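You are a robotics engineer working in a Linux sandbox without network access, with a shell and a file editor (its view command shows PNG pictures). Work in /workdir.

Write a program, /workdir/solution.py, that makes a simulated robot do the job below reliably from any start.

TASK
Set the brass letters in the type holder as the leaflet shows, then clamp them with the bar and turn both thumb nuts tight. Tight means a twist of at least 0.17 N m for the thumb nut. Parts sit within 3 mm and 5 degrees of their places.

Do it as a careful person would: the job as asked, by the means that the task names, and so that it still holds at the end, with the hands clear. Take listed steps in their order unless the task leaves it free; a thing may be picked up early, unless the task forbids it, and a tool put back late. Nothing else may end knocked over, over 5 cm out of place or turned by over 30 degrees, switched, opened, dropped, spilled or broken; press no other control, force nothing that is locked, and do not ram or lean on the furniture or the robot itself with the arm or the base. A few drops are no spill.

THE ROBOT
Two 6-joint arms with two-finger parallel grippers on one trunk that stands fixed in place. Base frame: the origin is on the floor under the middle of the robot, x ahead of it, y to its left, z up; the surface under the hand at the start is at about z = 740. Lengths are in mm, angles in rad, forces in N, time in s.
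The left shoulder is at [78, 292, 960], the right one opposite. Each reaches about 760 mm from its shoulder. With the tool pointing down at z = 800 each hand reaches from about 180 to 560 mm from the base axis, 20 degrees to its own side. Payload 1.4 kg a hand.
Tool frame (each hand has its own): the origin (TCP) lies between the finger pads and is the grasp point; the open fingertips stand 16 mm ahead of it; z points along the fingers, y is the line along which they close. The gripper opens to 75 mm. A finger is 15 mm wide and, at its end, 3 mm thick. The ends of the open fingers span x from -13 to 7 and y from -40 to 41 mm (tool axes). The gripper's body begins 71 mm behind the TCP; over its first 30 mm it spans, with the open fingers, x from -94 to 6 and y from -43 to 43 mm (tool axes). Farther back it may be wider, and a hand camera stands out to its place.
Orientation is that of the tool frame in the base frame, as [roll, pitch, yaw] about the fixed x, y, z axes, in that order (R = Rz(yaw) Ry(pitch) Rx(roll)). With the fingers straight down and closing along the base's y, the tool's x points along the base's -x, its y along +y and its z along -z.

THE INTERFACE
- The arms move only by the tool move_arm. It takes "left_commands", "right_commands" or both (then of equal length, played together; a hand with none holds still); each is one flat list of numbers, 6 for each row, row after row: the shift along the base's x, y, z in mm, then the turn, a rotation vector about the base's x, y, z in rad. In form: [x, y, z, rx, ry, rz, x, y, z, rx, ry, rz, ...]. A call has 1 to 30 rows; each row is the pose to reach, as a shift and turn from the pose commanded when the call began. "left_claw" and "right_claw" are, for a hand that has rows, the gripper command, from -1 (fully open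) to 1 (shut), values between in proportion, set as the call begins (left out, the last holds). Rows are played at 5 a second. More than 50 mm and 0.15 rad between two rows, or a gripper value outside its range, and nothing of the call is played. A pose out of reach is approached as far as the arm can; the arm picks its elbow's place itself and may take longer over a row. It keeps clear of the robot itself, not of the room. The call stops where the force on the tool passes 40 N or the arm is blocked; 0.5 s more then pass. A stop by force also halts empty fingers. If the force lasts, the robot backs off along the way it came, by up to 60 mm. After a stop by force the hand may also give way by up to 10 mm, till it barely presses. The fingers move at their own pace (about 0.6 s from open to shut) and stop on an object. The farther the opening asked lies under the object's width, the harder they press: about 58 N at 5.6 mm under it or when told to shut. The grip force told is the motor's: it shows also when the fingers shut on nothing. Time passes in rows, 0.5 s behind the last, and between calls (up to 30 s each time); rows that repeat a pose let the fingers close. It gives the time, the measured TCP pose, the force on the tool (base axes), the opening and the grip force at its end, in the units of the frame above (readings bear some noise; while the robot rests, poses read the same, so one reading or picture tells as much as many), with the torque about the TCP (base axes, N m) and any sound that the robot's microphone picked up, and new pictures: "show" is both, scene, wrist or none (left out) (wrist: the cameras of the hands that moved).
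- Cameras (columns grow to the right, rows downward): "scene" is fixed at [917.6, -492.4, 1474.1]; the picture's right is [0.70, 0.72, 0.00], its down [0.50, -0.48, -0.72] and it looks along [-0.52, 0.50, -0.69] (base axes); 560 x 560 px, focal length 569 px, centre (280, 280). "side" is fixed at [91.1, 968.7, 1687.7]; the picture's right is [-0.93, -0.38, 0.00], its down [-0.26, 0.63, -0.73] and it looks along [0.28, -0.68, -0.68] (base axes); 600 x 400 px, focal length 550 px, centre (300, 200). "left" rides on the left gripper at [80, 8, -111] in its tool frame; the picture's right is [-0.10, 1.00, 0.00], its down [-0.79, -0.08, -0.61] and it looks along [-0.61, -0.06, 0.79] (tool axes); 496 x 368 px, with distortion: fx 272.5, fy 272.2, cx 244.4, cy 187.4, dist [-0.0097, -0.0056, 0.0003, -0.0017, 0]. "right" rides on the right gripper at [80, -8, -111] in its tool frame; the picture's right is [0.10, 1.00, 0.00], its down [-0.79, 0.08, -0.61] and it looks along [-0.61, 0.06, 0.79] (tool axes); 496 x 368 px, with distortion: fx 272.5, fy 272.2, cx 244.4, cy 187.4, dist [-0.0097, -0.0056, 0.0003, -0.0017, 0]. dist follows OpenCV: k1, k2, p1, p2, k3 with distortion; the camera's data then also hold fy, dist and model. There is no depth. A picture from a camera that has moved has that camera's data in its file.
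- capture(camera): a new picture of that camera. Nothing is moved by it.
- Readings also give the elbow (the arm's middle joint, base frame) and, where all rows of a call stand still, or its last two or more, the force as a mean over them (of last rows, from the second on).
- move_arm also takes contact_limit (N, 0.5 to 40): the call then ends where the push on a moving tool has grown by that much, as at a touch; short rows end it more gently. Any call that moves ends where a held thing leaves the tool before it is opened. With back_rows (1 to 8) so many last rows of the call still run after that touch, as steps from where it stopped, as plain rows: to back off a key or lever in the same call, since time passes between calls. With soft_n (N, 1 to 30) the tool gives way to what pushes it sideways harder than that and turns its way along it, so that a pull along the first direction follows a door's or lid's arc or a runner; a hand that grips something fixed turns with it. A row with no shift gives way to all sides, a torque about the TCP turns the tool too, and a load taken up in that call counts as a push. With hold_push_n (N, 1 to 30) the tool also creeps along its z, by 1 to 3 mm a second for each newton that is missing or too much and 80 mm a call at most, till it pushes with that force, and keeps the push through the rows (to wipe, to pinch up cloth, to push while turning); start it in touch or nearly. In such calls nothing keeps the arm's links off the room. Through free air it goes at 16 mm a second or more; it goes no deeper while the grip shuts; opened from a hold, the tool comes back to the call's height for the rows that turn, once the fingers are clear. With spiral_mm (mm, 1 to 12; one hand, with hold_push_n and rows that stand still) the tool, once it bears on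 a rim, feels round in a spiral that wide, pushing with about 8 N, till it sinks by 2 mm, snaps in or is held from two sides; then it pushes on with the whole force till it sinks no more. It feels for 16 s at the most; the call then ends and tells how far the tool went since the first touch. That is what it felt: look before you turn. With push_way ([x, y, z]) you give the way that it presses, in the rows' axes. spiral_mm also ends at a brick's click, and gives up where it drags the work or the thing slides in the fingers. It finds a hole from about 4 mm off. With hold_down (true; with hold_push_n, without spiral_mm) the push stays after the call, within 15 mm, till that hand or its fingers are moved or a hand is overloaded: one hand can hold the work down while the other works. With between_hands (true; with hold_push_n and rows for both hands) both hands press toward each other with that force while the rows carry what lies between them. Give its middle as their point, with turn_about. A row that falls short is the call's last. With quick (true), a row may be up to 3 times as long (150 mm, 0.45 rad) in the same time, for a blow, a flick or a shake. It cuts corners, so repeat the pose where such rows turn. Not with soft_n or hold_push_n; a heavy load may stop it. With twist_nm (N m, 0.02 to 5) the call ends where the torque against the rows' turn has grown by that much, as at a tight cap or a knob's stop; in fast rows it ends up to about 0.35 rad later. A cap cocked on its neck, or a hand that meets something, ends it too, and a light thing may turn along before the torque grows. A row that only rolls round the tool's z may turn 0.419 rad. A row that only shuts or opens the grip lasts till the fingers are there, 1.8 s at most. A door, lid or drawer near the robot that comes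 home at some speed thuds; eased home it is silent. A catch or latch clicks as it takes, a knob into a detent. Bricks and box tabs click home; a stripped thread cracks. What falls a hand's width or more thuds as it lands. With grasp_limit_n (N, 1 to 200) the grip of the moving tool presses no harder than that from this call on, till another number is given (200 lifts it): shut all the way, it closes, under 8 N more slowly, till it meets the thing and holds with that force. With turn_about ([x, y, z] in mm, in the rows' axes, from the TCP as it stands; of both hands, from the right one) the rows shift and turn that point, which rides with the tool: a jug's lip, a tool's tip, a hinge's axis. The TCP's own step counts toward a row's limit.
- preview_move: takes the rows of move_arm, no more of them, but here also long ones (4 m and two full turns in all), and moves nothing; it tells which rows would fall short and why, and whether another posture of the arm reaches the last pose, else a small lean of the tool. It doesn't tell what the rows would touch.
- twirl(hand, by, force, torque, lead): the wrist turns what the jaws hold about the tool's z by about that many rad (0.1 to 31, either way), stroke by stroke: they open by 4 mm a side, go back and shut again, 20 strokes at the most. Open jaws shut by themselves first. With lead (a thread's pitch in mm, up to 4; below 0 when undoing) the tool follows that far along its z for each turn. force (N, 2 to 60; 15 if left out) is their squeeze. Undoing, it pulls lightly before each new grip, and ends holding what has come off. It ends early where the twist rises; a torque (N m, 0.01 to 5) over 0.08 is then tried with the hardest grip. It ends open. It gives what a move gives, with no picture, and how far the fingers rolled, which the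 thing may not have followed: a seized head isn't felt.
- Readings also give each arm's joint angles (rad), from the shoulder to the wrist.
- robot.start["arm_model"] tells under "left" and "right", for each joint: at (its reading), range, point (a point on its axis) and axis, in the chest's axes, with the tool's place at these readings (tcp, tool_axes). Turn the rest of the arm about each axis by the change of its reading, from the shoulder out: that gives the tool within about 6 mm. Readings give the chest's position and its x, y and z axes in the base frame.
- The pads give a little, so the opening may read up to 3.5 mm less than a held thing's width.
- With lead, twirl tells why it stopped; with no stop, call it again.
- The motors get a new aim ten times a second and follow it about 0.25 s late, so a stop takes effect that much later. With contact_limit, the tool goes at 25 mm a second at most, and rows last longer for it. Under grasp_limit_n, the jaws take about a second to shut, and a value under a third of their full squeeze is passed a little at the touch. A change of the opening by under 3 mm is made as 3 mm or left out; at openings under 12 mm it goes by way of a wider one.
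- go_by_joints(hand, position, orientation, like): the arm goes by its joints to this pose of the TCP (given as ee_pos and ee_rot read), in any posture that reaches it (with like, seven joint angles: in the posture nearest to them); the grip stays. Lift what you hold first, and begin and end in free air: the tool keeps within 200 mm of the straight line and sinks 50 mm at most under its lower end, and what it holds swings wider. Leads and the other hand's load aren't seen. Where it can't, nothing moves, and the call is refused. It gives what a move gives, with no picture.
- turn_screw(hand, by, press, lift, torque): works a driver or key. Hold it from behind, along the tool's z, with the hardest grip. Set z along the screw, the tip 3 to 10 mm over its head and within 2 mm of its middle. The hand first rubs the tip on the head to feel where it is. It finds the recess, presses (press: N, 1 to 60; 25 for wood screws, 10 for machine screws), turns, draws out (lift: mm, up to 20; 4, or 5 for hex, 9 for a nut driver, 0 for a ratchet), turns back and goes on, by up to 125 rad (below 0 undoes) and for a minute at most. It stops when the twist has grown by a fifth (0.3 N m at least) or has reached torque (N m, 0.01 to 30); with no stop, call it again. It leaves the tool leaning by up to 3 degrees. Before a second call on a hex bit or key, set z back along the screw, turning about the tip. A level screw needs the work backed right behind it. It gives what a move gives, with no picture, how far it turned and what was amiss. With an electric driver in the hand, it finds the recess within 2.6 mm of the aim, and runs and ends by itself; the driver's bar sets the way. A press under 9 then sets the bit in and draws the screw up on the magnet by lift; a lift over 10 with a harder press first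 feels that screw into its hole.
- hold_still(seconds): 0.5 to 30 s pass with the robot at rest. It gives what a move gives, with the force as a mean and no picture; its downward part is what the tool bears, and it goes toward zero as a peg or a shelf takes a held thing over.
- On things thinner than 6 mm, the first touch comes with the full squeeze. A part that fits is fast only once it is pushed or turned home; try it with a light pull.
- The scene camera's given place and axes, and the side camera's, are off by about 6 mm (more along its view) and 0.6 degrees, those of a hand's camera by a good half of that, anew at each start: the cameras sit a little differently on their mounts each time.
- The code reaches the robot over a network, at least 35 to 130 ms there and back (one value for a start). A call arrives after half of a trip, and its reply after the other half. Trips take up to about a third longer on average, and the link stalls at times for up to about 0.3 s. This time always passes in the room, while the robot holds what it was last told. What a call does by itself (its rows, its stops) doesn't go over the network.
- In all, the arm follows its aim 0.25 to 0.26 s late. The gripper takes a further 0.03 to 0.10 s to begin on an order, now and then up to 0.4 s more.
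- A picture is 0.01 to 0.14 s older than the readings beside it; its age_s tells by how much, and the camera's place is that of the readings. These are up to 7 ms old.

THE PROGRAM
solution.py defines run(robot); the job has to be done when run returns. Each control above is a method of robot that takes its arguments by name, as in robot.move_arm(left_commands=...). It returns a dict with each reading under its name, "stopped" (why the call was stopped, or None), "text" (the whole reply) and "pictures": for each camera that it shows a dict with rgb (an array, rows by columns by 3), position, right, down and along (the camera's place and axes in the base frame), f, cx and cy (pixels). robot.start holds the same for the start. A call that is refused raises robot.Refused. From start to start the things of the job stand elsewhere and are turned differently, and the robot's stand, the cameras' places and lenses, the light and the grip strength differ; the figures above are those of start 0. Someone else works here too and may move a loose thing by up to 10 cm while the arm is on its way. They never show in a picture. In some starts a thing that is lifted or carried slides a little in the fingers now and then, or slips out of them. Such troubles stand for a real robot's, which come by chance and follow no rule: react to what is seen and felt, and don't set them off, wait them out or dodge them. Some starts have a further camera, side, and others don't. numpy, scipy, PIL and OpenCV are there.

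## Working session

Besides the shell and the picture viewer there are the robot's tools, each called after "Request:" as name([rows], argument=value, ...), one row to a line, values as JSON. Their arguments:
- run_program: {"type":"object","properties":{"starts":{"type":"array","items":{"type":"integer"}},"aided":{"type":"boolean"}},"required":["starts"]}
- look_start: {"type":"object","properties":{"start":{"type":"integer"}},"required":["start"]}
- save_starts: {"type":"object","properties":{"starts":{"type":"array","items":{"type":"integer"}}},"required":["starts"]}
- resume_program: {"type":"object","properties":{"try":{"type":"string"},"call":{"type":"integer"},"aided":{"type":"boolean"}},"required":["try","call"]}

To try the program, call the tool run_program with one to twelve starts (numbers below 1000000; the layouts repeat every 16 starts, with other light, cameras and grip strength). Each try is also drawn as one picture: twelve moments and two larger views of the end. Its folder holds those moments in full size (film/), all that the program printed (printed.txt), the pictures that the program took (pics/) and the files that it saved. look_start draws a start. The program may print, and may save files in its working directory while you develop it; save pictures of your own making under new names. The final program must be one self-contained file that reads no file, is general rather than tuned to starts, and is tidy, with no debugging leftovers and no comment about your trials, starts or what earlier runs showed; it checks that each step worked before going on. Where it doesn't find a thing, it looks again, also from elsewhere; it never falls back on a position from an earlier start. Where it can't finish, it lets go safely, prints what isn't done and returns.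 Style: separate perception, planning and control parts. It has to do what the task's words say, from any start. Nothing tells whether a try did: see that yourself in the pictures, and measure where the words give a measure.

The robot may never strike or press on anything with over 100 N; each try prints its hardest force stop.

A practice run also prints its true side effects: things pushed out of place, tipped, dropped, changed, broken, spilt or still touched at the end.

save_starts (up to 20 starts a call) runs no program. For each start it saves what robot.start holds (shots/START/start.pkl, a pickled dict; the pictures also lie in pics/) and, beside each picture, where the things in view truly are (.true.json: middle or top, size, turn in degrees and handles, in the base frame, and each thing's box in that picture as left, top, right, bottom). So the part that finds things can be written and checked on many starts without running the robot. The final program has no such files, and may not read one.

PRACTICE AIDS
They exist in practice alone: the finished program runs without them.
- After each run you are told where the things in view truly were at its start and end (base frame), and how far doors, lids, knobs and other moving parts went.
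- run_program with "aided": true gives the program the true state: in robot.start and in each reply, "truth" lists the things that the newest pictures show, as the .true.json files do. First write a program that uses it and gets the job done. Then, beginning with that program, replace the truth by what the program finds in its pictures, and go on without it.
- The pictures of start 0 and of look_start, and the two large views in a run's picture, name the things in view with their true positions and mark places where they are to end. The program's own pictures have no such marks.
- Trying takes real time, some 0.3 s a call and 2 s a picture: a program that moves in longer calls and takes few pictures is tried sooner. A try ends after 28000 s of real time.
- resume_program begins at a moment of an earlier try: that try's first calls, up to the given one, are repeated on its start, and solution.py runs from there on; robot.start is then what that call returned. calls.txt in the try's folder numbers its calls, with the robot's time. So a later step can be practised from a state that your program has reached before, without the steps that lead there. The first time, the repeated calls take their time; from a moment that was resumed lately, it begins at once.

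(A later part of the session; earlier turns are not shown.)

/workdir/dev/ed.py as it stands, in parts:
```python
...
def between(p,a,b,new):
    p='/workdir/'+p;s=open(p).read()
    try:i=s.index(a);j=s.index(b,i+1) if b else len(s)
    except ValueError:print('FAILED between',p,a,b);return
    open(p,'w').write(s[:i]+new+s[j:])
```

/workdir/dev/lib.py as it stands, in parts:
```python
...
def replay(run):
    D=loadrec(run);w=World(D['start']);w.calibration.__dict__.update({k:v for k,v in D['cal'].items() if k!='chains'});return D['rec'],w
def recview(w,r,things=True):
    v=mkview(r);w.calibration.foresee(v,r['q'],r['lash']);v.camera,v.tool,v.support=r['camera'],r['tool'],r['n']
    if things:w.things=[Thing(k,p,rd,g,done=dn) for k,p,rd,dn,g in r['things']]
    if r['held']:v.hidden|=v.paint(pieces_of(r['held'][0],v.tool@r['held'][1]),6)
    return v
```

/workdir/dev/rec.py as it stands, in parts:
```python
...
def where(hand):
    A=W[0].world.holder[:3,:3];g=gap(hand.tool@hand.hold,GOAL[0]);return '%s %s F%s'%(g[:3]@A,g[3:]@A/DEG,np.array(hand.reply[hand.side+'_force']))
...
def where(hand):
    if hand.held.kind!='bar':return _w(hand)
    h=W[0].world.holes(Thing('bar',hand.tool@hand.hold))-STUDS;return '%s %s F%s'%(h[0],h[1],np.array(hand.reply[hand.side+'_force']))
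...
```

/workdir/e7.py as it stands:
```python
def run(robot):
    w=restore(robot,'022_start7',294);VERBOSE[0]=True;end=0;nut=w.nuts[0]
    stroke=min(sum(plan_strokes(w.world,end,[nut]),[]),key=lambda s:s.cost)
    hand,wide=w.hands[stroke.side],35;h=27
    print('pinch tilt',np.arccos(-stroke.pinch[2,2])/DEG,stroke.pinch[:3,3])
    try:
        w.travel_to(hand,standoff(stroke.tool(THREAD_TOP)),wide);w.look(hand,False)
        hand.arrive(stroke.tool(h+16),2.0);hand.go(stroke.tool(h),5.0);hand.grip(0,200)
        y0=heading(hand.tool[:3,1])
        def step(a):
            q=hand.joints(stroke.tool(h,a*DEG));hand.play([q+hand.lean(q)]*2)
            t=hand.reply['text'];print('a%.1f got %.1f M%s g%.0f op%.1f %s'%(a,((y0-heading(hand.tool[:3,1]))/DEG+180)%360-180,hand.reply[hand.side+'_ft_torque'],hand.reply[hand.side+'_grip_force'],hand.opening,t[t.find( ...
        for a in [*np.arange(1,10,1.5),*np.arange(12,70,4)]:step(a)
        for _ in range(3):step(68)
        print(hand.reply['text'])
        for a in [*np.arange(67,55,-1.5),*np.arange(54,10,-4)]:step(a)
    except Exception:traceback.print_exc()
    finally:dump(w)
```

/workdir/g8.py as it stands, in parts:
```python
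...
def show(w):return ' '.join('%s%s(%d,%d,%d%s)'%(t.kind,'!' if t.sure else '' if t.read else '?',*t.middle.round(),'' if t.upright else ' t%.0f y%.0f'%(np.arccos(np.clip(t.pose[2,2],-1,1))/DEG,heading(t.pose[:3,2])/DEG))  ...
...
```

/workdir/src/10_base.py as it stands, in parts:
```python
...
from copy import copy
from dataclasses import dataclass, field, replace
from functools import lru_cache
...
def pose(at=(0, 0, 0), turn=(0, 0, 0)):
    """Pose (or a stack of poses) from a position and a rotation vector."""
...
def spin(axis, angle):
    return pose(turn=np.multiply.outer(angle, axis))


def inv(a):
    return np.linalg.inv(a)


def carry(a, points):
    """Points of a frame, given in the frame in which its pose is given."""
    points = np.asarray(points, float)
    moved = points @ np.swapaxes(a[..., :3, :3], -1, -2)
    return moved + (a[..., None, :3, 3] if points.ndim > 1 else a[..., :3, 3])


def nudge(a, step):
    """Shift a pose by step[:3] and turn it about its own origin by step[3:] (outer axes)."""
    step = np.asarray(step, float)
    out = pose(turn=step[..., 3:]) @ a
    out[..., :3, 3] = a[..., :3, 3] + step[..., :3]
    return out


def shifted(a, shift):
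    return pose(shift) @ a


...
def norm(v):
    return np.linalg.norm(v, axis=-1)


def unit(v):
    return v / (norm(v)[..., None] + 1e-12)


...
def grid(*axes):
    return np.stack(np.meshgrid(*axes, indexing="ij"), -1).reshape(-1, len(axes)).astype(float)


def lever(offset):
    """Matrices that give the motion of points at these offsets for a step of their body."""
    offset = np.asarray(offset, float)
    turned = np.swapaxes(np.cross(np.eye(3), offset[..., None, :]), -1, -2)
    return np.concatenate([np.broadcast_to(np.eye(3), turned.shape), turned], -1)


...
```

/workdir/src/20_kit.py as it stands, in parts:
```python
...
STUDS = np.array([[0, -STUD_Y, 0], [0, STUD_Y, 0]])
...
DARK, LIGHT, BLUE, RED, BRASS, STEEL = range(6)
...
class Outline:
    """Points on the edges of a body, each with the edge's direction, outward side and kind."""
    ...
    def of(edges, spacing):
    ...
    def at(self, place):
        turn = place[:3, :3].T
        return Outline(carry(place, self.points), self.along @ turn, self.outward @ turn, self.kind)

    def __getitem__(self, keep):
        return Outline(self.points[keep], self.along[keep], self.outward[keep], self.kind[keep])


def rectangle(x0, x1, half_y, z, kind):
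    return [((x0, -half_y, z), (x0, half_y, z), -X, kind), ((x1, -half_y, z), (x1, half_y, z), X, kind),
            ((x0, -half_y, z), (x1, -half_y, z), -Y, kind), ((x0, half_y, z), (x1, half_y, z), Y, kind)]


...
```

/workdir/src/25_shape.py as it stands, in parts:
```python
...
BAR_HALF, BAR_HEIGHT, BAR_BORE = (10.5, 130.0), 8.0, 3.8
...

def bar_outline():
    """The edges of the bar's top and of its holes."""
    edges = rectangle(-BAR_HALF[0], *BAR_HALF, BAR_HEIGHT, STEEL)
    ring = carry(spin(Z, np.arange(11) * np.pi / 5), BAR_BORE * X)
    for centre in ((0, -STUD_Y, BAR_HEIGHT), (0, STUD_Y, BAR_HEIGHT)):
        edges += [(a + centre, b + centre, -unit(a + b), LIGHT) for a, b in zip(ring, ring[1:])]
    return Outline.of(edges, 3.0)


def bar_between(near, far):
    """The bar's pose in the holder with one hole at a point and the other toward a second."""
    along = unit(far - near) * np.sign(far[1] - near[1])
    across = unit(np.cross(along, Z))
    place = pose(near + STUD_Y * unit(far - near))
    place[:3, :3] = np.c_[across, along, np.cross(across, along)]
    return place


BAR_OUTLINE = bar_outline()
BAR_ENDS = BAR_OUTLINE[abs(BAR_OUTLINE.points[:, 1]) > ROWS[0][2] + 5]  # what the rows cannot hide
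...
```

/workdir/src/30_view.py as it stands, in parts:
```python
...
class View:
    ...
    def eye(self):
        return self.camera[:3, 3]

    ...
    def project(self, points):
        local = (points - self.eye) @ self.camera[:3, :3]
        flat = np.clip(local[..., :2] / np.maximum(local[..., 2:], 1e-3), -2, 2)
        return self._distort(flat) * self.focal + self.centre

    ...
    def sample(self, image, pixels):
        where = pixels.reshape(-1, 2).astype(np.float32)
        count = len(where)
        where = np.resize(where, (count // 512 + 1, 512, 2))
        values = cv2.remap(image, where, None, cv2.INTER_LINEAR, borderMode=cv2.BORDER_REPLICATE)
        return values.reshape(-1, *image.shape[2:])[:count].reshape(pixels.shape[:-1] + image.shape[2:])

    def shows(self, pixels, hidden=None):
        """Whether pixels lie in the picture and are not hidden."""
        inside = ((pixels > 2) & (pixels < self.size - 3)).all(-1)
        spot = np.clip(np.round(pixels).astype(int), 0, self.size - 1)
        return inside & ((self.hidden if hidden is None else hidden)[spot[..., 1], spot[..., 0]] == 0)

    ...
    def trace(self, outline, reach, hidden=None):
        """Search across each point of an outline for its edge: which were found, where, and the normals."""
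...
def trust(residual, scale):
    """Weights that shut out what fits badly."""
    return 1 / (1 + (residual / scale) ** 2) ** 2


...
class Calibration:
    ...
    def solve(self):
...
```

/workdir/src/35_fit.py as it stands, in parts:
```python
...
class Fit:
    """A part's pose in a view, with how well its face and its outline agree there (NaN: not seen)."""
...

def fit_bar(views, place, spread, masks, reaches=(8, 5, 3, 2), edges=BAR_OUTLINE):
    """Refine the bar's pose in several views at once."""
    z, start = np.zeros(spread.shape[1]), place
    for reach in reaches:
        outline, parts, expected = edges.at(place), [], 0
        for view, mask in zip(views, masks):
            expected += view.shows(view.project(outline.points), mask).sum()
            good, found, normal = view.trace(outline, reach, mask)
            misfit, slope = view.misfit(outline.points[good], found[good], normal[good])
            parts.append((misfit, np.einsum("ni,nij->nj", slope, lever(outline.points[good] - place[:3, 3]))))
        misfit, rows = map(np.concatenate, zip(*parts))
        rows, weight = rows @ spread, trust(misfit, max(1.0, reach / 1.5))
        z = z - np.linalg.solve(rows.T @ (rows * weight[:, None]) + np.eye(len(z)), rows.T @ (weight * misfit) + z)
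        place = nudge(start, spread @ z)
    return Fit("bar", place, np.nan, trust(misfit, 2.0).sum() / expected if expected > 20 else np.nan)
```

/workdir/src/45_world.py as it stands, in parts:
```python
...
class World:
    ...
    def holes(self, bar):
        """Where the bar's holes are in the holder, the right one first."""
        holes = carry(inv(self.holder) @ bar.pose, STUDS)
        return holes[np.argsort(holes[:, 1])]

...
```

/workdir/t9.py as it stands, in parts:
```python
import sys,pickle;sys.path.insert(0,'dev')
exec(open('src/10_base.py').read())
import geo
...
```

View /tmp/a.png

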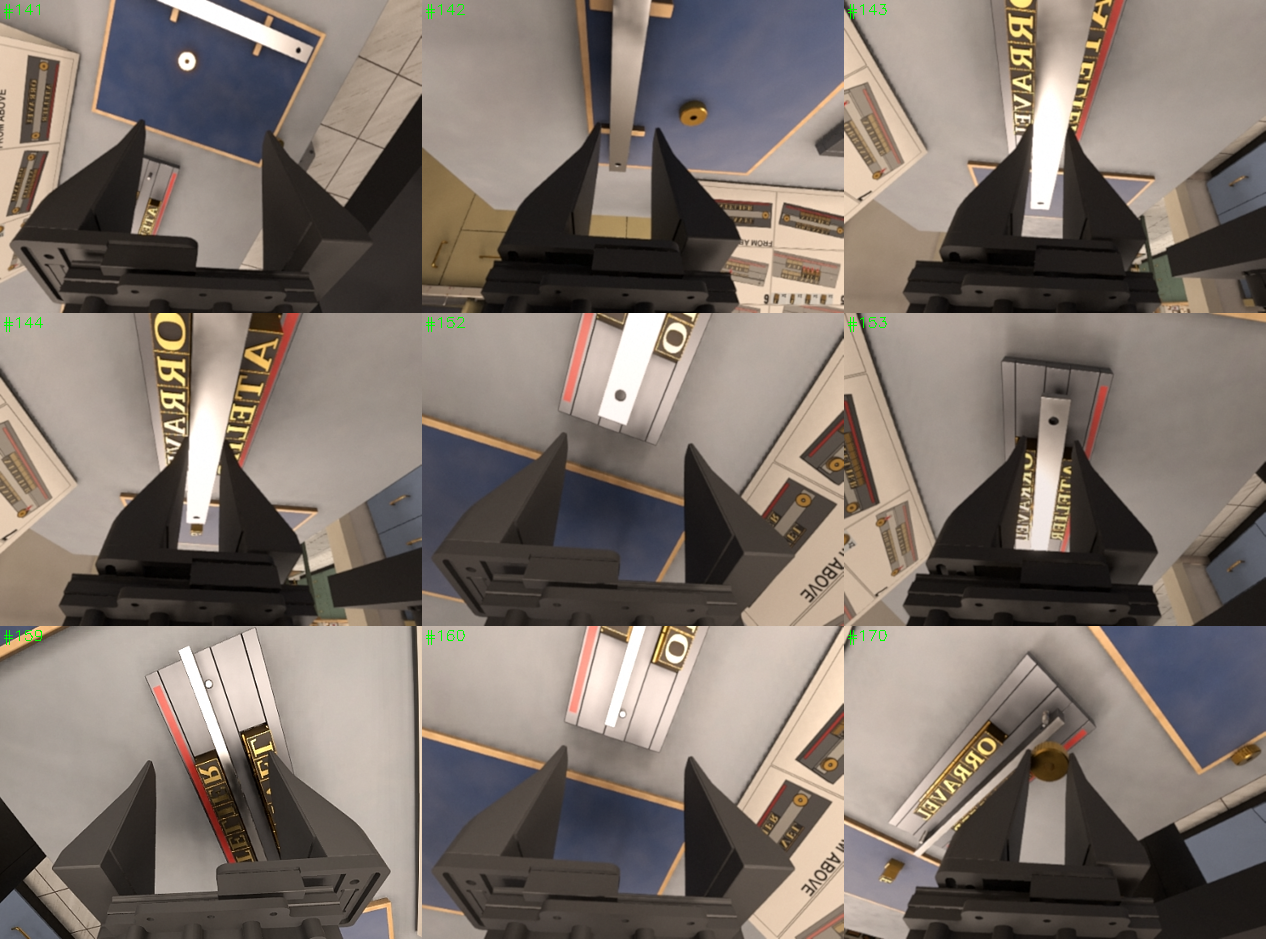

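```bash
cd /workdir && cat > /tmp/p.py <<'E'
from dev.ed import *
between('src/25_shape.py','def bar_outline','def bar_between','''def bar_marks():
    """The edges of the bar's top that tell where it lies along its length: its ends and its holes."""
    edges = rectangle(-BAR_HALF[0], *BAR_HALF, BAR_HEIGHT, STEEL)[2:]
    ring = carry(spin(Z, np.arange(13) * np.pi / 6), BAR_BORE * X)
    for centre in STUDS + BAR_HEIGHT * Z:
        edges += [(a + centre, b + centre, -unit(a + b), LIGHT) for a, b in zip(ring, ring[1:])]
    return Outline.of(edges, 2.0)


''')
between('src/25_shape.py','BAR_OUTLINE = ','CLAMPED','''BAR_SIDES, BAR_MARKS = Outline.of(rectangle(-BAR_HALF[0], *BAR_HALF, BAR_HEIGHT, STEEL)[:2], 3.0), bar_marks()
''')
sub('src/20_kit.py','''    def __getitem__(self, keep):''','''    def __add__(self, other):
        return Outline(*map(np.concatenate, zip(astuple(self), astuple(other))))

    def __getitem__(self, keep):''')
sub('src/10_base.py','from dataclasses import dataclass,','from dataclasses import astuple, dataclass,')
between('src/35_fit.py','def fit_bar',None,'''def edge_support(views, masks, outline, shifts):
    """For each shift of an outline, how well the edges in some views run along it: up to 1, NaN if it is not seen."""
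    total = count = 0
    for view, mask in zip(views, masks):
        pixels = view.project(outline.points + shifts[:, None])
        along = unit((view.slope(outline.points) @ outline.along[..., None])[..., 0])
        across, lengthwise = (norm(view.sample(view.rgb, pixels + way) - view.sample(view.rgb, pixels - way))
                              for way in (along[:, ::-1] * (1, -1), along))
        seen = view.shows(pixels, mask)
        total, count = total + ((across - lengthwise) / (across + lengthwise + 15) * seen).sum(1), count + seen.sum(1)
    return np.where(count > 9, total / np.maximum(count, 0.4 * len(outline.points)), np.nan)


def fit_edges(views, masks, edges, place, spread, reaches):
    """Refine the pose of a body's edges in several views at once. Gives it and the share of them that was found."""
    z, start = np.zeros(spread.shape[1]), place
    for reach in reaches:
        outline, parts, expected = edges.at(place), [], 0
        for view, mask in zip(views, masks):
            expected += view.shows(view.project(outline.points), mask).sum()
            good, found, normal = view.trace(outline, reach, mask)
            misfit, slope = view.misfit(outline.points[good], found[good], normal[good])
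            parts.append((misfit, np.einsum("ni,nij->nj", slope, lever(outline.points[good] - place[:3, 3]))))
        misfit, rows = map(np.concatenate, zip(*parts))
        rows, weight = rows @ spread, trust(misfit, max(1.0, reach / 1.5))
        z = z - np.linalg.solve(rows.T @ (rows * weight[:, None]) + np.eye(len(z)), rows.T @ (weight * misfit) + z)
        place = nudge(start, spread @ z)
    return place, trust(misfit, 2.0).sum() / expected if expected > 20 else np.nan


def fit_bar(views, masks, place, spread, slide, reaches=(8, 5, 3, 2)):
    """Fit the bar's sides, then slide it along them to where its ends and holes show. These count as its face.

    The spread is given in the bar's own axes.
    """
    place, share = fit_edges(views, masks, BAR_SIDES, place, np.kron(np.eye(2), place[:3, :3]) * spread, reaches)
    shifts = np.outer(np.arange(-slide, slide + 0.1, 0.5), place[:3, 1])
    support = edge_support(views, masks, BAR_MARKS.at(place), shifts)
    best = np.argmax(np.nan_to_num(support) - 0.002 * norm(shifts))
    return Fit("bar", shifted(place, shifts[best] * (support[best] > 0.3)), support[best], share)


def find_bar_end(views, place, hole):
    """Search views from two sides for one end of the bar, near where a pose has it. Gives its hole, or None."""
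    masks, middle = [view.hidden for view in views], pose(-hole)
    sides, marks = (edges[norm(edges.points - hole) < 30].at(middle) for edges in (BAR_SIDES, BAR_MARKS))
    place = place @ pose(hole)
    across = grid(np.arange(-18, 18.1, 0.75), [0], np.arange(-21, 21.1, 1.5)) @ place[:3, :3].T
    support = np.nan_to_num(edge_support(views, masks, sides.at(place), across))
    best = np.argsort(-support)[:40]
    along = np.outer(np.arange(-30, 30.1, 0.75), place[:3, 1])
    shifts = (across[best, None] + along).reshape(-1, 3)
    total = np.repeat(support[best], len(along)) + np.nan_to_num(edge_support(views, masks, marks.at(place), shifts))
    spread = np.kron(np.eye(2), place[:3, :3]) * [1.5, 1.5, 2, 0.01, 0.01, 0.02]
    place, share = fit_edges(views, masks, sides + marks, shifted(place, shifts[np.argmax(total)]), spread, (2, 2, 2))
    DBG.append((total.max(), support.max(), share))
    return place[:3, 3] if total.max() > 0.8 and share > 0.55 else None
DBG=[]


''')
E
PYTHONPATH=. python /tmp/p.py; cat > k3.py <<'E'
from dev.lib import *
import sys
def test(run,pairs):
    R,w=replay('runs/'+run);H=w.holder
    for ks,end in pairs:
        V=[recview(w,R[k],False) for k in ks];t=time.time()
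        h=find_bar_end(V,H@pose(28*Z),STUDS[end])
        print(run,ks,None if h is None else carry(inv(H),h)-STUDS[end],np.array(DBG[-1]),'%.1fs'%(time.time()-t))
test('024_start3',[((121,123),0),((122,),1),((125,126),1),((128,129),0),((124,),0)])
test('024_start0',[((145,),0),((146,147),1),((148,150),1),((152,153),0),((156,157),1),((159,161),1),((160,),0),((168,170),0)])
test('022_start7',[((1,2),0),((0,),1),((3,6),0),((3,),1),((4,),0),((4,6),0),((4,7),0)])
E
OMP_NUM_THREADS=1 python k3.py
```

```text
024_start3 (121, 123) [-0.01 10.94 32.95] [1.32 0.65 0.95] 0.1s
024_start3 (122,) [ 0.12  9.96 36.38] [1.6  0.78 0.98] 0.0s
024_start3 (125, 126) [ 0.29  8.7  35.12] [1.37 0.7  0.96] 0.1s
024_start3 (128, 129) [-0.07  9.21 34.15] [1.43 0.66 0.97] 0.1s
024_start3 (124,) [-1.81  8.29 33.81] [1.46 0.68 0.98] 0.0s
024_start0 (145,) [-1.31 10.83 33.57] [1.31 0.62 0.98] 0.0s
024_start0 (146, 147) [-1.69 10.03 35.01] [1.23 0.61 0.95] 0.1s
024_start0 (148, 150) [-1.52  7.79 35.01] [1.28 0.63 0.95] 0.1s
024_start0 (152, 153) [ 0.11  8.02 33.4 ] [1.39 0.65 0.96] 0.1s
024_start0 (156, 157) None [0.86 0.69 0.54] 0.1s
024_start0 (159, 161) [-0.65 15.33 24.07] [0.86 0.66 0.63] 0.1s
024_start0 (160,) [17.28 -0.56 24.59] [1.07 0.77 0.76] 0.0s
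024_start0 (168, 170) [ 0.01 -3.94  7.09] [0.95 0.68 0.71] 0.1s
022_start7 (1, 2) [-0.74  2.38 34.3 ] [1.27 0.61 0.96] 0.1s
022_start7 (0,) [-1.63  0.92 39.11] [1.28 0.62 0.93] 0.0s
022_start7 (3, 6) [-0.42  0.25 16.08] [1.19 0.62 0.92] 0.1s
022_start7 (3,) None [ 0.  0. nan] 0.0s
022_start7 (4,) None [ 0.  0. nan] 0.0s
022_start7 (4, 6) [ 0.66 -0.62 20.07] [1.29 0.78 0.91] 0.1s
022_start7 (4, 7) [ 5.77 -5.04 32.76] [1.38 0.71 0.96] 0.1s
```

```bash
cd /workdir && wc -l src/*.py && ls runs | tail -10
```

```text
   156 src/10_base.py
   104 src/20_kit.py
   123 src/25_shape.py
   369 src/30_view.py
   246 src/35_fit.py
   406 src/45_world.py
    83 src/50_space.py
    49 src/55_route.py
   281 src/60_grasp.py
   176 src/70_hand.py
   169 src/80_skills.py
   230 src/85_work.py
   242 src/90_job.py
  2634 total
019_start1
019_start7
020_start1
021_start1
022_start7
023_start7
024_start0
024_start2
024_start3
024_start7
```

```bash
cd /workdir && cat src/10_base.py src/20_kit.py src/25_shape.py
```

```text
"""Sets the brass letters in the type holder, lays the clamp bar and tightens both thumb nuts.

Parts: geometry and knowledge of the kit, perception, planning, control, and the job itself.
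Lengths are in mm, angles in rad, forces in N. Poses are 4 x 4 matrices in the base frame.
"""
from copy import copy
from dataclasses import astuple, dataclass, field, replace
from functools import lru_cache

import cv2
import numpy as np
from scipy.ndimage import map_coordinates
from scipy.spatial.transform import Rotation

# ======================================================================================
# Geometry
# ======================================================================================

DEG = np.pi / 180
X, Y, Z = np.eye(3)


def pose(at=(0, 0, 0), turn=(0, 0, 0)):
    """Pose (or a stack of poses) from a position and a rotation vector."""
    at, turn = np.broadcast_arrays(np.asarray(at, float), np.asarray(turn, float))
    out = np.zeros(at.shape[:-1] + (4, 4))
    out[..., :3, :3] = Rotation.from_rotvec(turn.reshape(-1, 3).copy()).as_matrix().reshape(at.shape + (3,))
    out[..., :3, 3] = at
    out[..., 3, 3] = 1
    return out


def spin(axis, angle):
    return pose(turn=np.multiply.outer(angle, axis))


def inv(a):
    return np.linalg.inv(a)


def carry(a, points):
    """Points of a frame, given in the frame in which its pose is given."""
    points = np.asarray(points, float)
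    moved = points @ np.swapaxes(a[..., :3, :3], -1, -2)
    return moved + (a[..., None, :3, 3] if points.ndim > 1 else a[..., :3, 3])


def nudge(a, step):
    """Shift a pose by step[:3] and turn it about its own origin by step[3:] (outer axes)."""
    step = np.asarray(step, float)
    out = pose(turn=step[..., 3:]) @ a
    out[..., :3, 3] = a[..., :3, 3] + step[..., :3]
    return out


def shifted(a, shift):
    return pose(shift) @ a


def gap(a, b):
    """The step that nudges pose b onto pose a."""
    turn = a[..., :3, :3] @ np.swapaxes(b[..., :3, :3], -1, -2)
    vector = Rotation.from_matrix(turn.reshape(-1, 3, 3)).as_rotvec().reshape(turn.shape[:-1])
    return np.concatenate([a[..., :3, 3] - b[..., :3, 3], vector], -1)


def norm(v):
    return np.linalg.norm(v, axis=-1)


def unit(v):
    return v / (norm(v)[..., None] + 1e-12)


def heading(v):
    return np.arctan2(v[..., 1], v[..., 0])


def grid(*axes):
    return np.stack(np.meshgrid(*axes, indexing="ij"), -1).reshape(-1, len(axes)).astype(float)


def lever(offset):
    """Matrices that give the motion of points at these offsets for a step of their body."""
    offset = np.asarray(offset, float)
    turned = np.swapaxes(np.cross(np.eye(3), offset[..., None, :]), -1, -2)
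    return np.concatenate([np.broadcast_to(np.eye(3), turned.shape), turned], -1)


def pointing_down(at, yaw=0.0, pitch=0.0):
    """A tool pose: fingers down, turned by yaw, then leaning away from the camera by pitch."""
    return pose(at) @ spin(Z, yaw) @ spin(Y, np.pi - np.asarray(pitch))


class Chain:
    """Kinematics of one arm: a turning base, three links in a plane and a two-axis wrist."""

    LINKS = np.array([[20.0, 0, 0], [0, 0, 264], [-60, 0, 245], [0, 0, 74]])
    TOOL = np.array([44.1, 0, 166.3])
    MASSES = np.array([0.7, 1.2, 0.95, 0.85, 0.4])  # kg at shoulder, elbow, wrist, its centre, tool

    def __init__(self, start, side):
        model = start["arm_model"][side]
        chest = np.array(start["chest position"], float)
        self.base = chest + [*model["point"][0][:2], model["point"][1][2]]
        self.limits = np.array(model["range"], float)[[0, 1, 3, 4, 5, 6]]
        self.limits[0] = -2.2, 2.2
        self.limits[4] -= np.pi / 2

    def frames(self, q):
        """Tool pose, and a point on the axis and the axis of each joint."""
        q = np.asarray(q, float)
        frame = pose(self.base) @ spin(Z, q[..., 0])
        points, axes = [frame[..., :3, 3]], [frame[..., :3, 2]]
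        for joint, (link, axis) in enumerate(zip([*self.LINKS, 0 * Z], [Y, Y, Y, X, Z]), 1):
            frame = frame @ pose(link, np.multiply.outer(q[..., joint], axis))
            points.append(frame[..., :3, 3])
            axes.append(frame[..., :3, :3] @ axis)
        return frame @ pose(self.TOOL), np.stack(points, -2), np.stack(axes, -2)

    def tool(self, q):
        return self.frames(q)[0]

    def mechanics(self, q):
        """Tool pose, Jacobian, and the torques (N m) that the arm's weight puts on its joints."""
        tool, points, axes = self.frames(q)
        reach = tool[..., None, :3, 3] - points
        jacobian = np.swapaxes(np.concatenate([np.cross(axes, reach), axes], -1), -1, -2)
        spots = np.concatenate([points[..., 1:5, :], carry(tool, [[-35, 0, -85]])], -2)
        arms = np.cross(axes[..., None, :], spots[..., None, :, :] - points[..., None, :])[..., 2]
        borne = np.arange(5) >= np.array([0, 0, 1, 2, 3, 4])[:, None]
        return tool, jacobian, -0.00981 * (arms * borne) @ self.MASSES

    def joints(self, tool):
        """Joint angles for tool poses; NaN where the arm is too short."""
        wrist = carry(tool, -self.TOOL) - self.base
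        q1 = heading(wrist)
        rest = (spin(Z, -q1) @ tool)[..., :3, :3]
        pitch = np.arctan2(rest[..., 0, 2], rest[..., 2, 2]) % (2 * np.pi)
        q5 = -np.arcsin(np.clip(rest[..., 1, 2], -1, 1))
        q6 = np.arctan2(rest[..., 1, 0], rest[..., 1, 1])
        links = self.LINKS[:, 2] + 1j * self.LINKS[:, 0]
        span = wrist[..., 2] + 1j * norm(wrist[..., :2]) - links[0] - links[3] * np.exp(1j * pitch)
        upper, fore = abs(links[1]), abs(links[2])
        cosine = (abs(span) ** 2 - upper ** 2 - fore ** 2) / (2 * upper * fore)
        bend = np.arccos(np.where(abs(cosine) < 1, cosine, np.nan))
        q2 = np.angle(span) - np.angle(upper + fore * np.exp(1j * bend))
        q3 = bend - np.angle(links[2])
        return np.stack([q1, q2, q3, pitch - q2 - q3, q5, q6], -1)

    def slack(self, q):
        """How far the joints are from their stops and the elbow from being stretched."""
        room = np.minimum(q - self.limits[:, 0], self.limits[:, 1] - q).min(-1)
        return np.nan_to_num(room, nan=-1.0)


# ======================================================================================
# What is known of the hand, the kit and the leaflet
# ======================================================================================

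SIDES = ("left", "right")
OPEN = 75.0
TIP = 16.0  # the fingertips stand this far ahead of the TCP
FLARE = ((-62, -50, -36, -22, -10, 0, 8, 16), (-92, -68, -50, -36, -25, -16, -10, -6.5))  # far edge: z, x
TABLE, FELT = 740.0, 748.0

# The holder's frame lies under its middle; x points from the red stripe to the far slot.
HOLDER_HALF = (43.0, 135.0)
FLOOR, RAIL, SPINE, BAR_SEAT, STUD_TOP = 8.0, 16.0, 17.0, 19.0, 37.0
SLOT_INNER, SLOT_OUTER = 8.5, 32.3
STRIPE = (-40.7, -34.5, 125.5)
STUD_Y = 112.5
STUDS = np.array([[0, -STUD_Y, 0], [0, STUD_Y, 0]])
PITCH, THREAD_TOP = 1.0, 33.0  # a nut slips on a stud till its underside is at THREAD_TOP
FELT_HALF, TRAY_HALF = (139.0, 104.0), (145.0, 110.0)

# The leaflet: each word runs from -y to +y in its slot, glyph tops toward +x.
ROWS = (("ORRAVEL", 1, 70.2), ("ATELIER", -1, 63.8))  # word, side of the spine, half length
SPARES = "FP"

# Kinds of edges: the change of colour on going outward across them.
DARK, LIGHT, BLUE, RED, BRASS, STEEL = range(6)
EDGE_COLOURS = np.array([[1 / 3, 1 / 3, 1 / 3], [-1 / 3, -1 / 3, -1 / 3], [0.5, 0, -0.5], [-0.5, 0.5, 0]], np.float32)


@dataclass
class Outline:
    """Points on the edges of a body, each with the edge's direction, outward side and kind."""

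    points: np.ndarray
    along: np.ndarray
    outward: np.ndarray
    kind: np.ndarray

    @staticmethod
    def of(edges, spacing):
        rows = []
        for a, b, outward, kind in edges:
            a, b = np.array(a, float), np.array(b, float)
            count = max(1, int(norm(b - a) / spacing))
            for t in (np.arange(count) + 0.75) / (count + 0.5):
                rows.append([*(a + t * (b - a)), *unit(b - a), *outward, kind])
        rows = np.array(rows).reshape(-1, 10)
        return Outline(rows[:, :3], rows[:, 3:6], rows[:, 6:9], rows[:, 9].astype(int))

    def at(self, place):
        turn = place[:3, :3].T
        return Outline(carry(place, self.points), self.along @ turn, self.outward @ turn, self.kind)

    def __add__(self, other):
        return Outline(*map(np.concatenate, zip(astuple(self), astuple(other))))

    def __getitem__(self, keep):
        return Outline(self.points[keep], self.along[keep], self.outward[keep], self.kind[keep])


def rectangle(x0, x1, half_y, z, kind):
    return [((x0, -half_y, z), (x0, half_y, z), -X, kind), ((x1, -half_y, z), (x1, half_y, z), X, kind),
            ((x0, -half_y, z), (x1, -half_y, z), -Y, kind), ((x0, half_y, z), (x1, half_y, z), Y, kind)]


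def holder_outline():
    edges = rectangle(*STRIPE, RAIL, RED)
    x, y = HOLDER_HALF
    for _, s, half in ROWS:
        inner, outer = s * SLOT_INNER, s * SLOT_OUTER
        edges.append(((s * x, -y, RAIL), (s * x, y, RAIL), s * X, DARK))
        edges.append(((outer, -half, RAIL), (outer, half, RAIL), -s * X, LIGHT))
        edges.append(((inner, -half, SPINE), (inner, half, SPINE), s * X, LIGHT))
        for end in (1, -1):
            edges.append(((inner, end * y, RAIL), (s * x, end * y, RAIL), end * Y, DARK))
            edges.append(((inner, end * half, RAIL), (outer, end * half, RAIL), -end * Y, LIGHT))
    return Outline.of(edges, 4.0)


TRAY_OUTLINE = Outline.of(rectangle(-FELT_HALF[0], *FELT_HALF, FELT - TABLE, BLUE), 6.0)
FIXTURE_OUTLINES = (holder_outline(), TRAY_OUTLINE, TRAY_OUTLINE)  # holder, left tray, right tray


def finger_outline(opening):
    """The edges of both fingertips that the hand's own camera sees against the background."""
    edges, y = [], opening / 2
    for s in (1, -1):
        edges += [((7, s * (y + 2.55), 14.5), (7, s * (y + 5.17), 0), s * Y, DARK),
                  ((5, s * (y + 0.23), 15.5), (-7, s * (y + 0.4), 15.5), -s * Y, DARK),
                  ((5.8, s * (y + 0.5), TIP), (5.8, s * (y + 1.3), TIP), X, DARK),
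                  ((5.8, s * (y + 0.9), TIP), (5.8, s * (y + 1.7), TIP), X, DARK)]
    return Outline.of(edges, 1.0)


def hand_solids(opening):
    """Convex pieces that cover what the hand hides from its camera (tool frame)."""
    solids = [grid([-96, 8], [-45, 45], [-69, -101])]
    for s in (1, -1):
        y = opening / 2
        for levels in (((16, -7, 3), (-6, -22, 8)), ((-6, -22, 8), (-45, -58, 20)), ((-45, -58, 20), (-76, -96, 32))):
            solids.append(np.vstack([grid([7, x], [s * y, s * (y + thick)], [z]) for z, x, thick in levels]))
    return solids


# A block's frame lies under the middle of its foot; x points to the glyph's top, z to its face.
WIDTHS = dict(A=21.0, E=18.0, F=17.0, I=13.0, L=17.0, O=21.0, P=19.0, R=20.0, T=19.0, V=22.0)
FOOT_DEPTH, FOOT_HEIGHT, BODY_DEPTH, BODY_HEIGHT, TYPE_HEIGHT = 22.0, 9.0, 18.0, 29.5, 31.0
NUT_RADIUS, NUT_HEIGHT, NUT_BORE = 12.0, 10.0, 3.1
WEIGHTS = dict(nut=0.4, bar=3.3)
BAR_HALF, BAR_HEIGHT, BAR_BORE = (10.5, 130.0), 8.0, 3.8

# The glyphs as they stand on the blocks, mirrored: strokes (left, right, bottom, top, slant) ...
STROKES = dict(
    A=[(-7.8, -3.7, -7, 7, 6), (6.1, 7.7, -7, 7, -6), (-8.5, -1.5, -7, -5.8, 0), (3.6, 8.4, -7, -5.8, 0),
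       (-2.5, 4.5, -2.4, -1.1, 0)],
    E=[(1.5, 5.4, -7, 7, 0), (-5.8, 7.1, 5.6, 7, 0), (-6.5, 7.1, -7, -5.6, 0), (-3, 1.6, -0.6, 0.8, 0),
       (-3.8, -2.5, -2.1, 2.2, 0), (-5.9, -4.5, 3.3, 7, 0), (-6.6, -4.8, -7, -3, -0.7)],
    F=[(0.7, 4.5, -7, 7, 0), (-6.2, 6.2, 5.6, 7, 0), (-1.6, 6.2, -7, -5.7, 0), (-3.2, 1.4, -1.1, 0.3, 0),
       (-4.3, -2.8, -2.7, 1.9, 0), (-6.2, -4.7, 3.3, 7, 0)],
    I=[(-2.3, 2.3, -7, 7, 0), (-4.7, 4.7, 5.8, 7, 0), (-4.7, 4.7, -7, -5.8, 0)],
    L=[(1.4, 5, -7, 7, 0), (-0.6, 6.6, 5.8, 7, 0), (-6, 6.6, -7, -5.6, 0), (-5.7, -4.1, -7, -2.9, -0.9)],
    O=[],
    P=[(1.3, 5.6, -7, 7, 0), (-0.6, 7.4, 5.7, 7, 0), (-1.3, 7.4, -7, -5.7, 0), (-0.6, 2.9, -1.4, 0, 0)],
    R=[(2.6, 6.4, -7, 7, 0), (0, 8, 5.6, 7, 0), (0.9, 8, -7, -5.8, 0), (-7.3, -3.2, -7, -0.7, 4.7),
       (-8, -4, -7, -5.8, 0), (0, 3, -1.2, 0.2, 0)],
    T=[(-2, 2, -7, 7, 0), (-7.8, 7.8, 5.6, 7, 0), (-4.4, 4.4, -7, -5.8, 0), (-7.8, -6.2, 3, 7, 0), (6.2, 7.8, 3, 7, 0)],
    V=[(-0.9, 1.1, -7, 7, -7), (-1.5, 2.9, -3.8, 7, 5.4), (-0.9, 1.3, -7, -3.8, 1.6), (-8.9, -3.9, 5.8, 7, 0),
       (1.9, 8.9, 5.8, 7, 0)])
# ... and bowls (middle, outer radii, inner radii, right end).
BOWLS = dict(O=((0, 0), (8.9, 7), (4.6, 5.8), 9), P=((-0.6, 2.8), (6.9, 4.2), (2.3, 2.9), 0),
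             R=((0.3, 2.8), (5.9, 4.2), (2, 2.7), 0.6))


GRAIN, SHEET = 0.25, 56  # faces are drawn with cells this size, this many to each side
CELL = 3 * GRAIN  # and are compared with pictures on a grid this fine


@lru_cache(maxsize=None)
def ink(kind):
    """The bright parts of a face, drawn over its x and y."""
    fine = (np.arange(5 * (2 * SHEET + 1)) - 5 * SHEET - 2) * GRAIN / 5
    v, u = np.meshgrid(fine, -fine, indexing="ij")
    bright = np.hypot(u, v) > NUT_BORE if kind == "nut" else np.zeros(u.shape, bool)
    for left, right, bottom, top, slant in STROKES.get(kind, ()):
        across = u - slant * (v - bottom) / (top - bottom)
        bright |= (across > left) & (across < right) & (v > bottom) & (v < top)
    if kind in BOWLS:
        middle, outer, inner, end = BOWLS[kind]
        offset = np.dstack([u, v]) - middle
        bright |= (norm(offset / outer) < 1) & (norm(offset / inner) > 1) & (u < end)
    return cv2.resize(bright.astype(np.float32), (2 * SHEET + 1,) * 2, interpolation=cv2.INTER_AREA)


class Shape:
    """A prism: a counter-clockwise profile in a frame's x-y plane, drawn out along its z."""

    def __init__(self, profile, frame, low, high, boxes, convex=False):
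        self.boxes = [(np.array(a, float), np.array(b, float)) for a, b in boxes]
        ring = np.c_[profile, np.zeros(len(profile))]
        ahead, before = np.roll(ring, -1, 0), np.roll(ring, 1, 0)
        rows = []
        for point, following, previous in zip(ring, ahead, before):
            normal, last = np.cross(unit(following - point), Z), np.cross(unit(point - previous), Z)
            edges = [(point + z * Z, following + z * Z, normal, s * Z) for z, s in ((low, -1), (high, 1))]
            if np.cross(last, normal)[2] > 0:
                edges.append((point + low * Z, point + high * Z, last, normal))
            for a, b, first, second in edges:
                count = max(1, int(norm(b - a) / 2))
                rows += [[a + t * (b - a), unit(b - a), first, second] for t in (np.arange(count) + 0.7) / (count + 0.4)]
        self.points, self.along, self.first, self.second = np.moveaxis(np.array(rows) @ frame[:3, :3].T, 1, 0)
        self.corners = carry(frame, np.vstack([ring + low * Z, ring + high * Z]))
        self.pieces = [self.corners] if convex else [grid(*zip(a, b)) for a, b in self.boxes]
        self.middle = (self.corners.min(0) + self.corners.max(0)) / 2


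def block_shape(width):
    foot, body, y = FOOT_DEPTH / 2, BODY_DEPTH / 2, width / 2
    half = [(foot, 0), (foot, FOOT_HEIGHT), (body, FOOT_HEIGHT), (body, BODY_HEIGHT)]
    boxes = [((-foot, -y, 0), (foot, y, FOOT_HEIGHT)), ((-body, -y, 0), (body, y, BODY_HEIGHT))]
    return Shape(half + [(-x, z) for x, z in half[::-1]], spin(X, np.pi / 2), -y, y, boxes)


def round_shape(radius, height):
    angles = np.arange(20) * np.pi / 10
    spans = [(radius * np.cos(a), radius * np.sin(a)) for a in np.array([22, 45, 68]) * DEG]
    boxes = [((-x, -y, 0), (x, y, height)) for x, y in np.multiply(spans, 1.07)]
    return Shape(radius * np.c_[np.cos(angles), np.sin(angles)], np.eye(4), 0, height, boxes, convex=True)


SHAPES = {letter: block_shape(width) for letter, width in WIDTHS.items()}
SHAPES["nut"] = round_shape(NUT_RADIUS, NUT_HEIGHT)
SHAPES["lump"] = round_shape(19.0, 26.0)  # brass that is not yet known for what it is
SHAPES["bar"] = Shape(np.multiply([(1, -1), (1, 1), (-1, 1), (-1, -1)], BAR_HALF), np.eye(4), 0, BAR_HEIGHT,
                      [((-BAR_HALF[0], -BAR_HALF[1], 0), (*BAR_HALF, BAR_HEIGHT))])


def bar_marks():
    """The edges of the bar's top that tell where it lies along its length: its ends and its holes."""
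    edges = rectangle(-BAR_HALF[0], *BAR_HALF, BAR_HEIGHT, STEEL)[2:]
    ring = carry(spin(Z, np.arange(13) * np.pi / 6), BAR_BORE * X)
    for centre in STUDS + BAR_HEIGHT * Z:
        edges += [(a + centre, b + centre, -unit(a + b), LIGHT) for a, b in zip(ring, ring[1:])]
    return Outline.of(edges, 2.0)


def bar_between(near, far):
    """The bar's pose in the holder with one hole at a point and the other toward a second."""
    along = unit(far - near) * np.sign(far[1] - near[1])
    across = unit(np.cross(along, Z))
    place = pose(near + STUD_Y * unit(far - near))
    place[:3, :3] = np.c_[across, along, np.cross(across, along)]
    return place


BAR_SIDES, BAR_MARKS = Outline.of(rectangle(-BAR_HALF[0], *BAR_HALF, BAR_HEIGHT, STEEL)[:2], 3.0), bar_marks()
CLAMPED = BAR_SEAT + BAR_HEIGHT  # the height of a nut that is home
LEAN = np.pi / 2 + np.arctan((FOOT_DEPTH - BODY_DEPTH) / 2 / (BODY_HEIGHT - FOOT_HEIGHT))
RESTS = pose(turn=[0 * X, np.pi / 2 * X, -np.pi / 2 * X, LEAN * Y, -LEAN * Y, np.pi * X])  # upright, lying, on its face


def resting(kind, turn, at, ground):
    """The pose of a part that is turned like this, has its middle over a point and touches the ground."""
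    low = carry(turn, SHAPES[kind].corners)[..., 2].min(-1)
    shift = np.asarray(at, float) * (1, 1, 0) - carry(turn, SHAPES[kind].middle) * (1, 1, 0)
    return shifted(turn, shift + np.multiply.outer(ground - low, Z))
```

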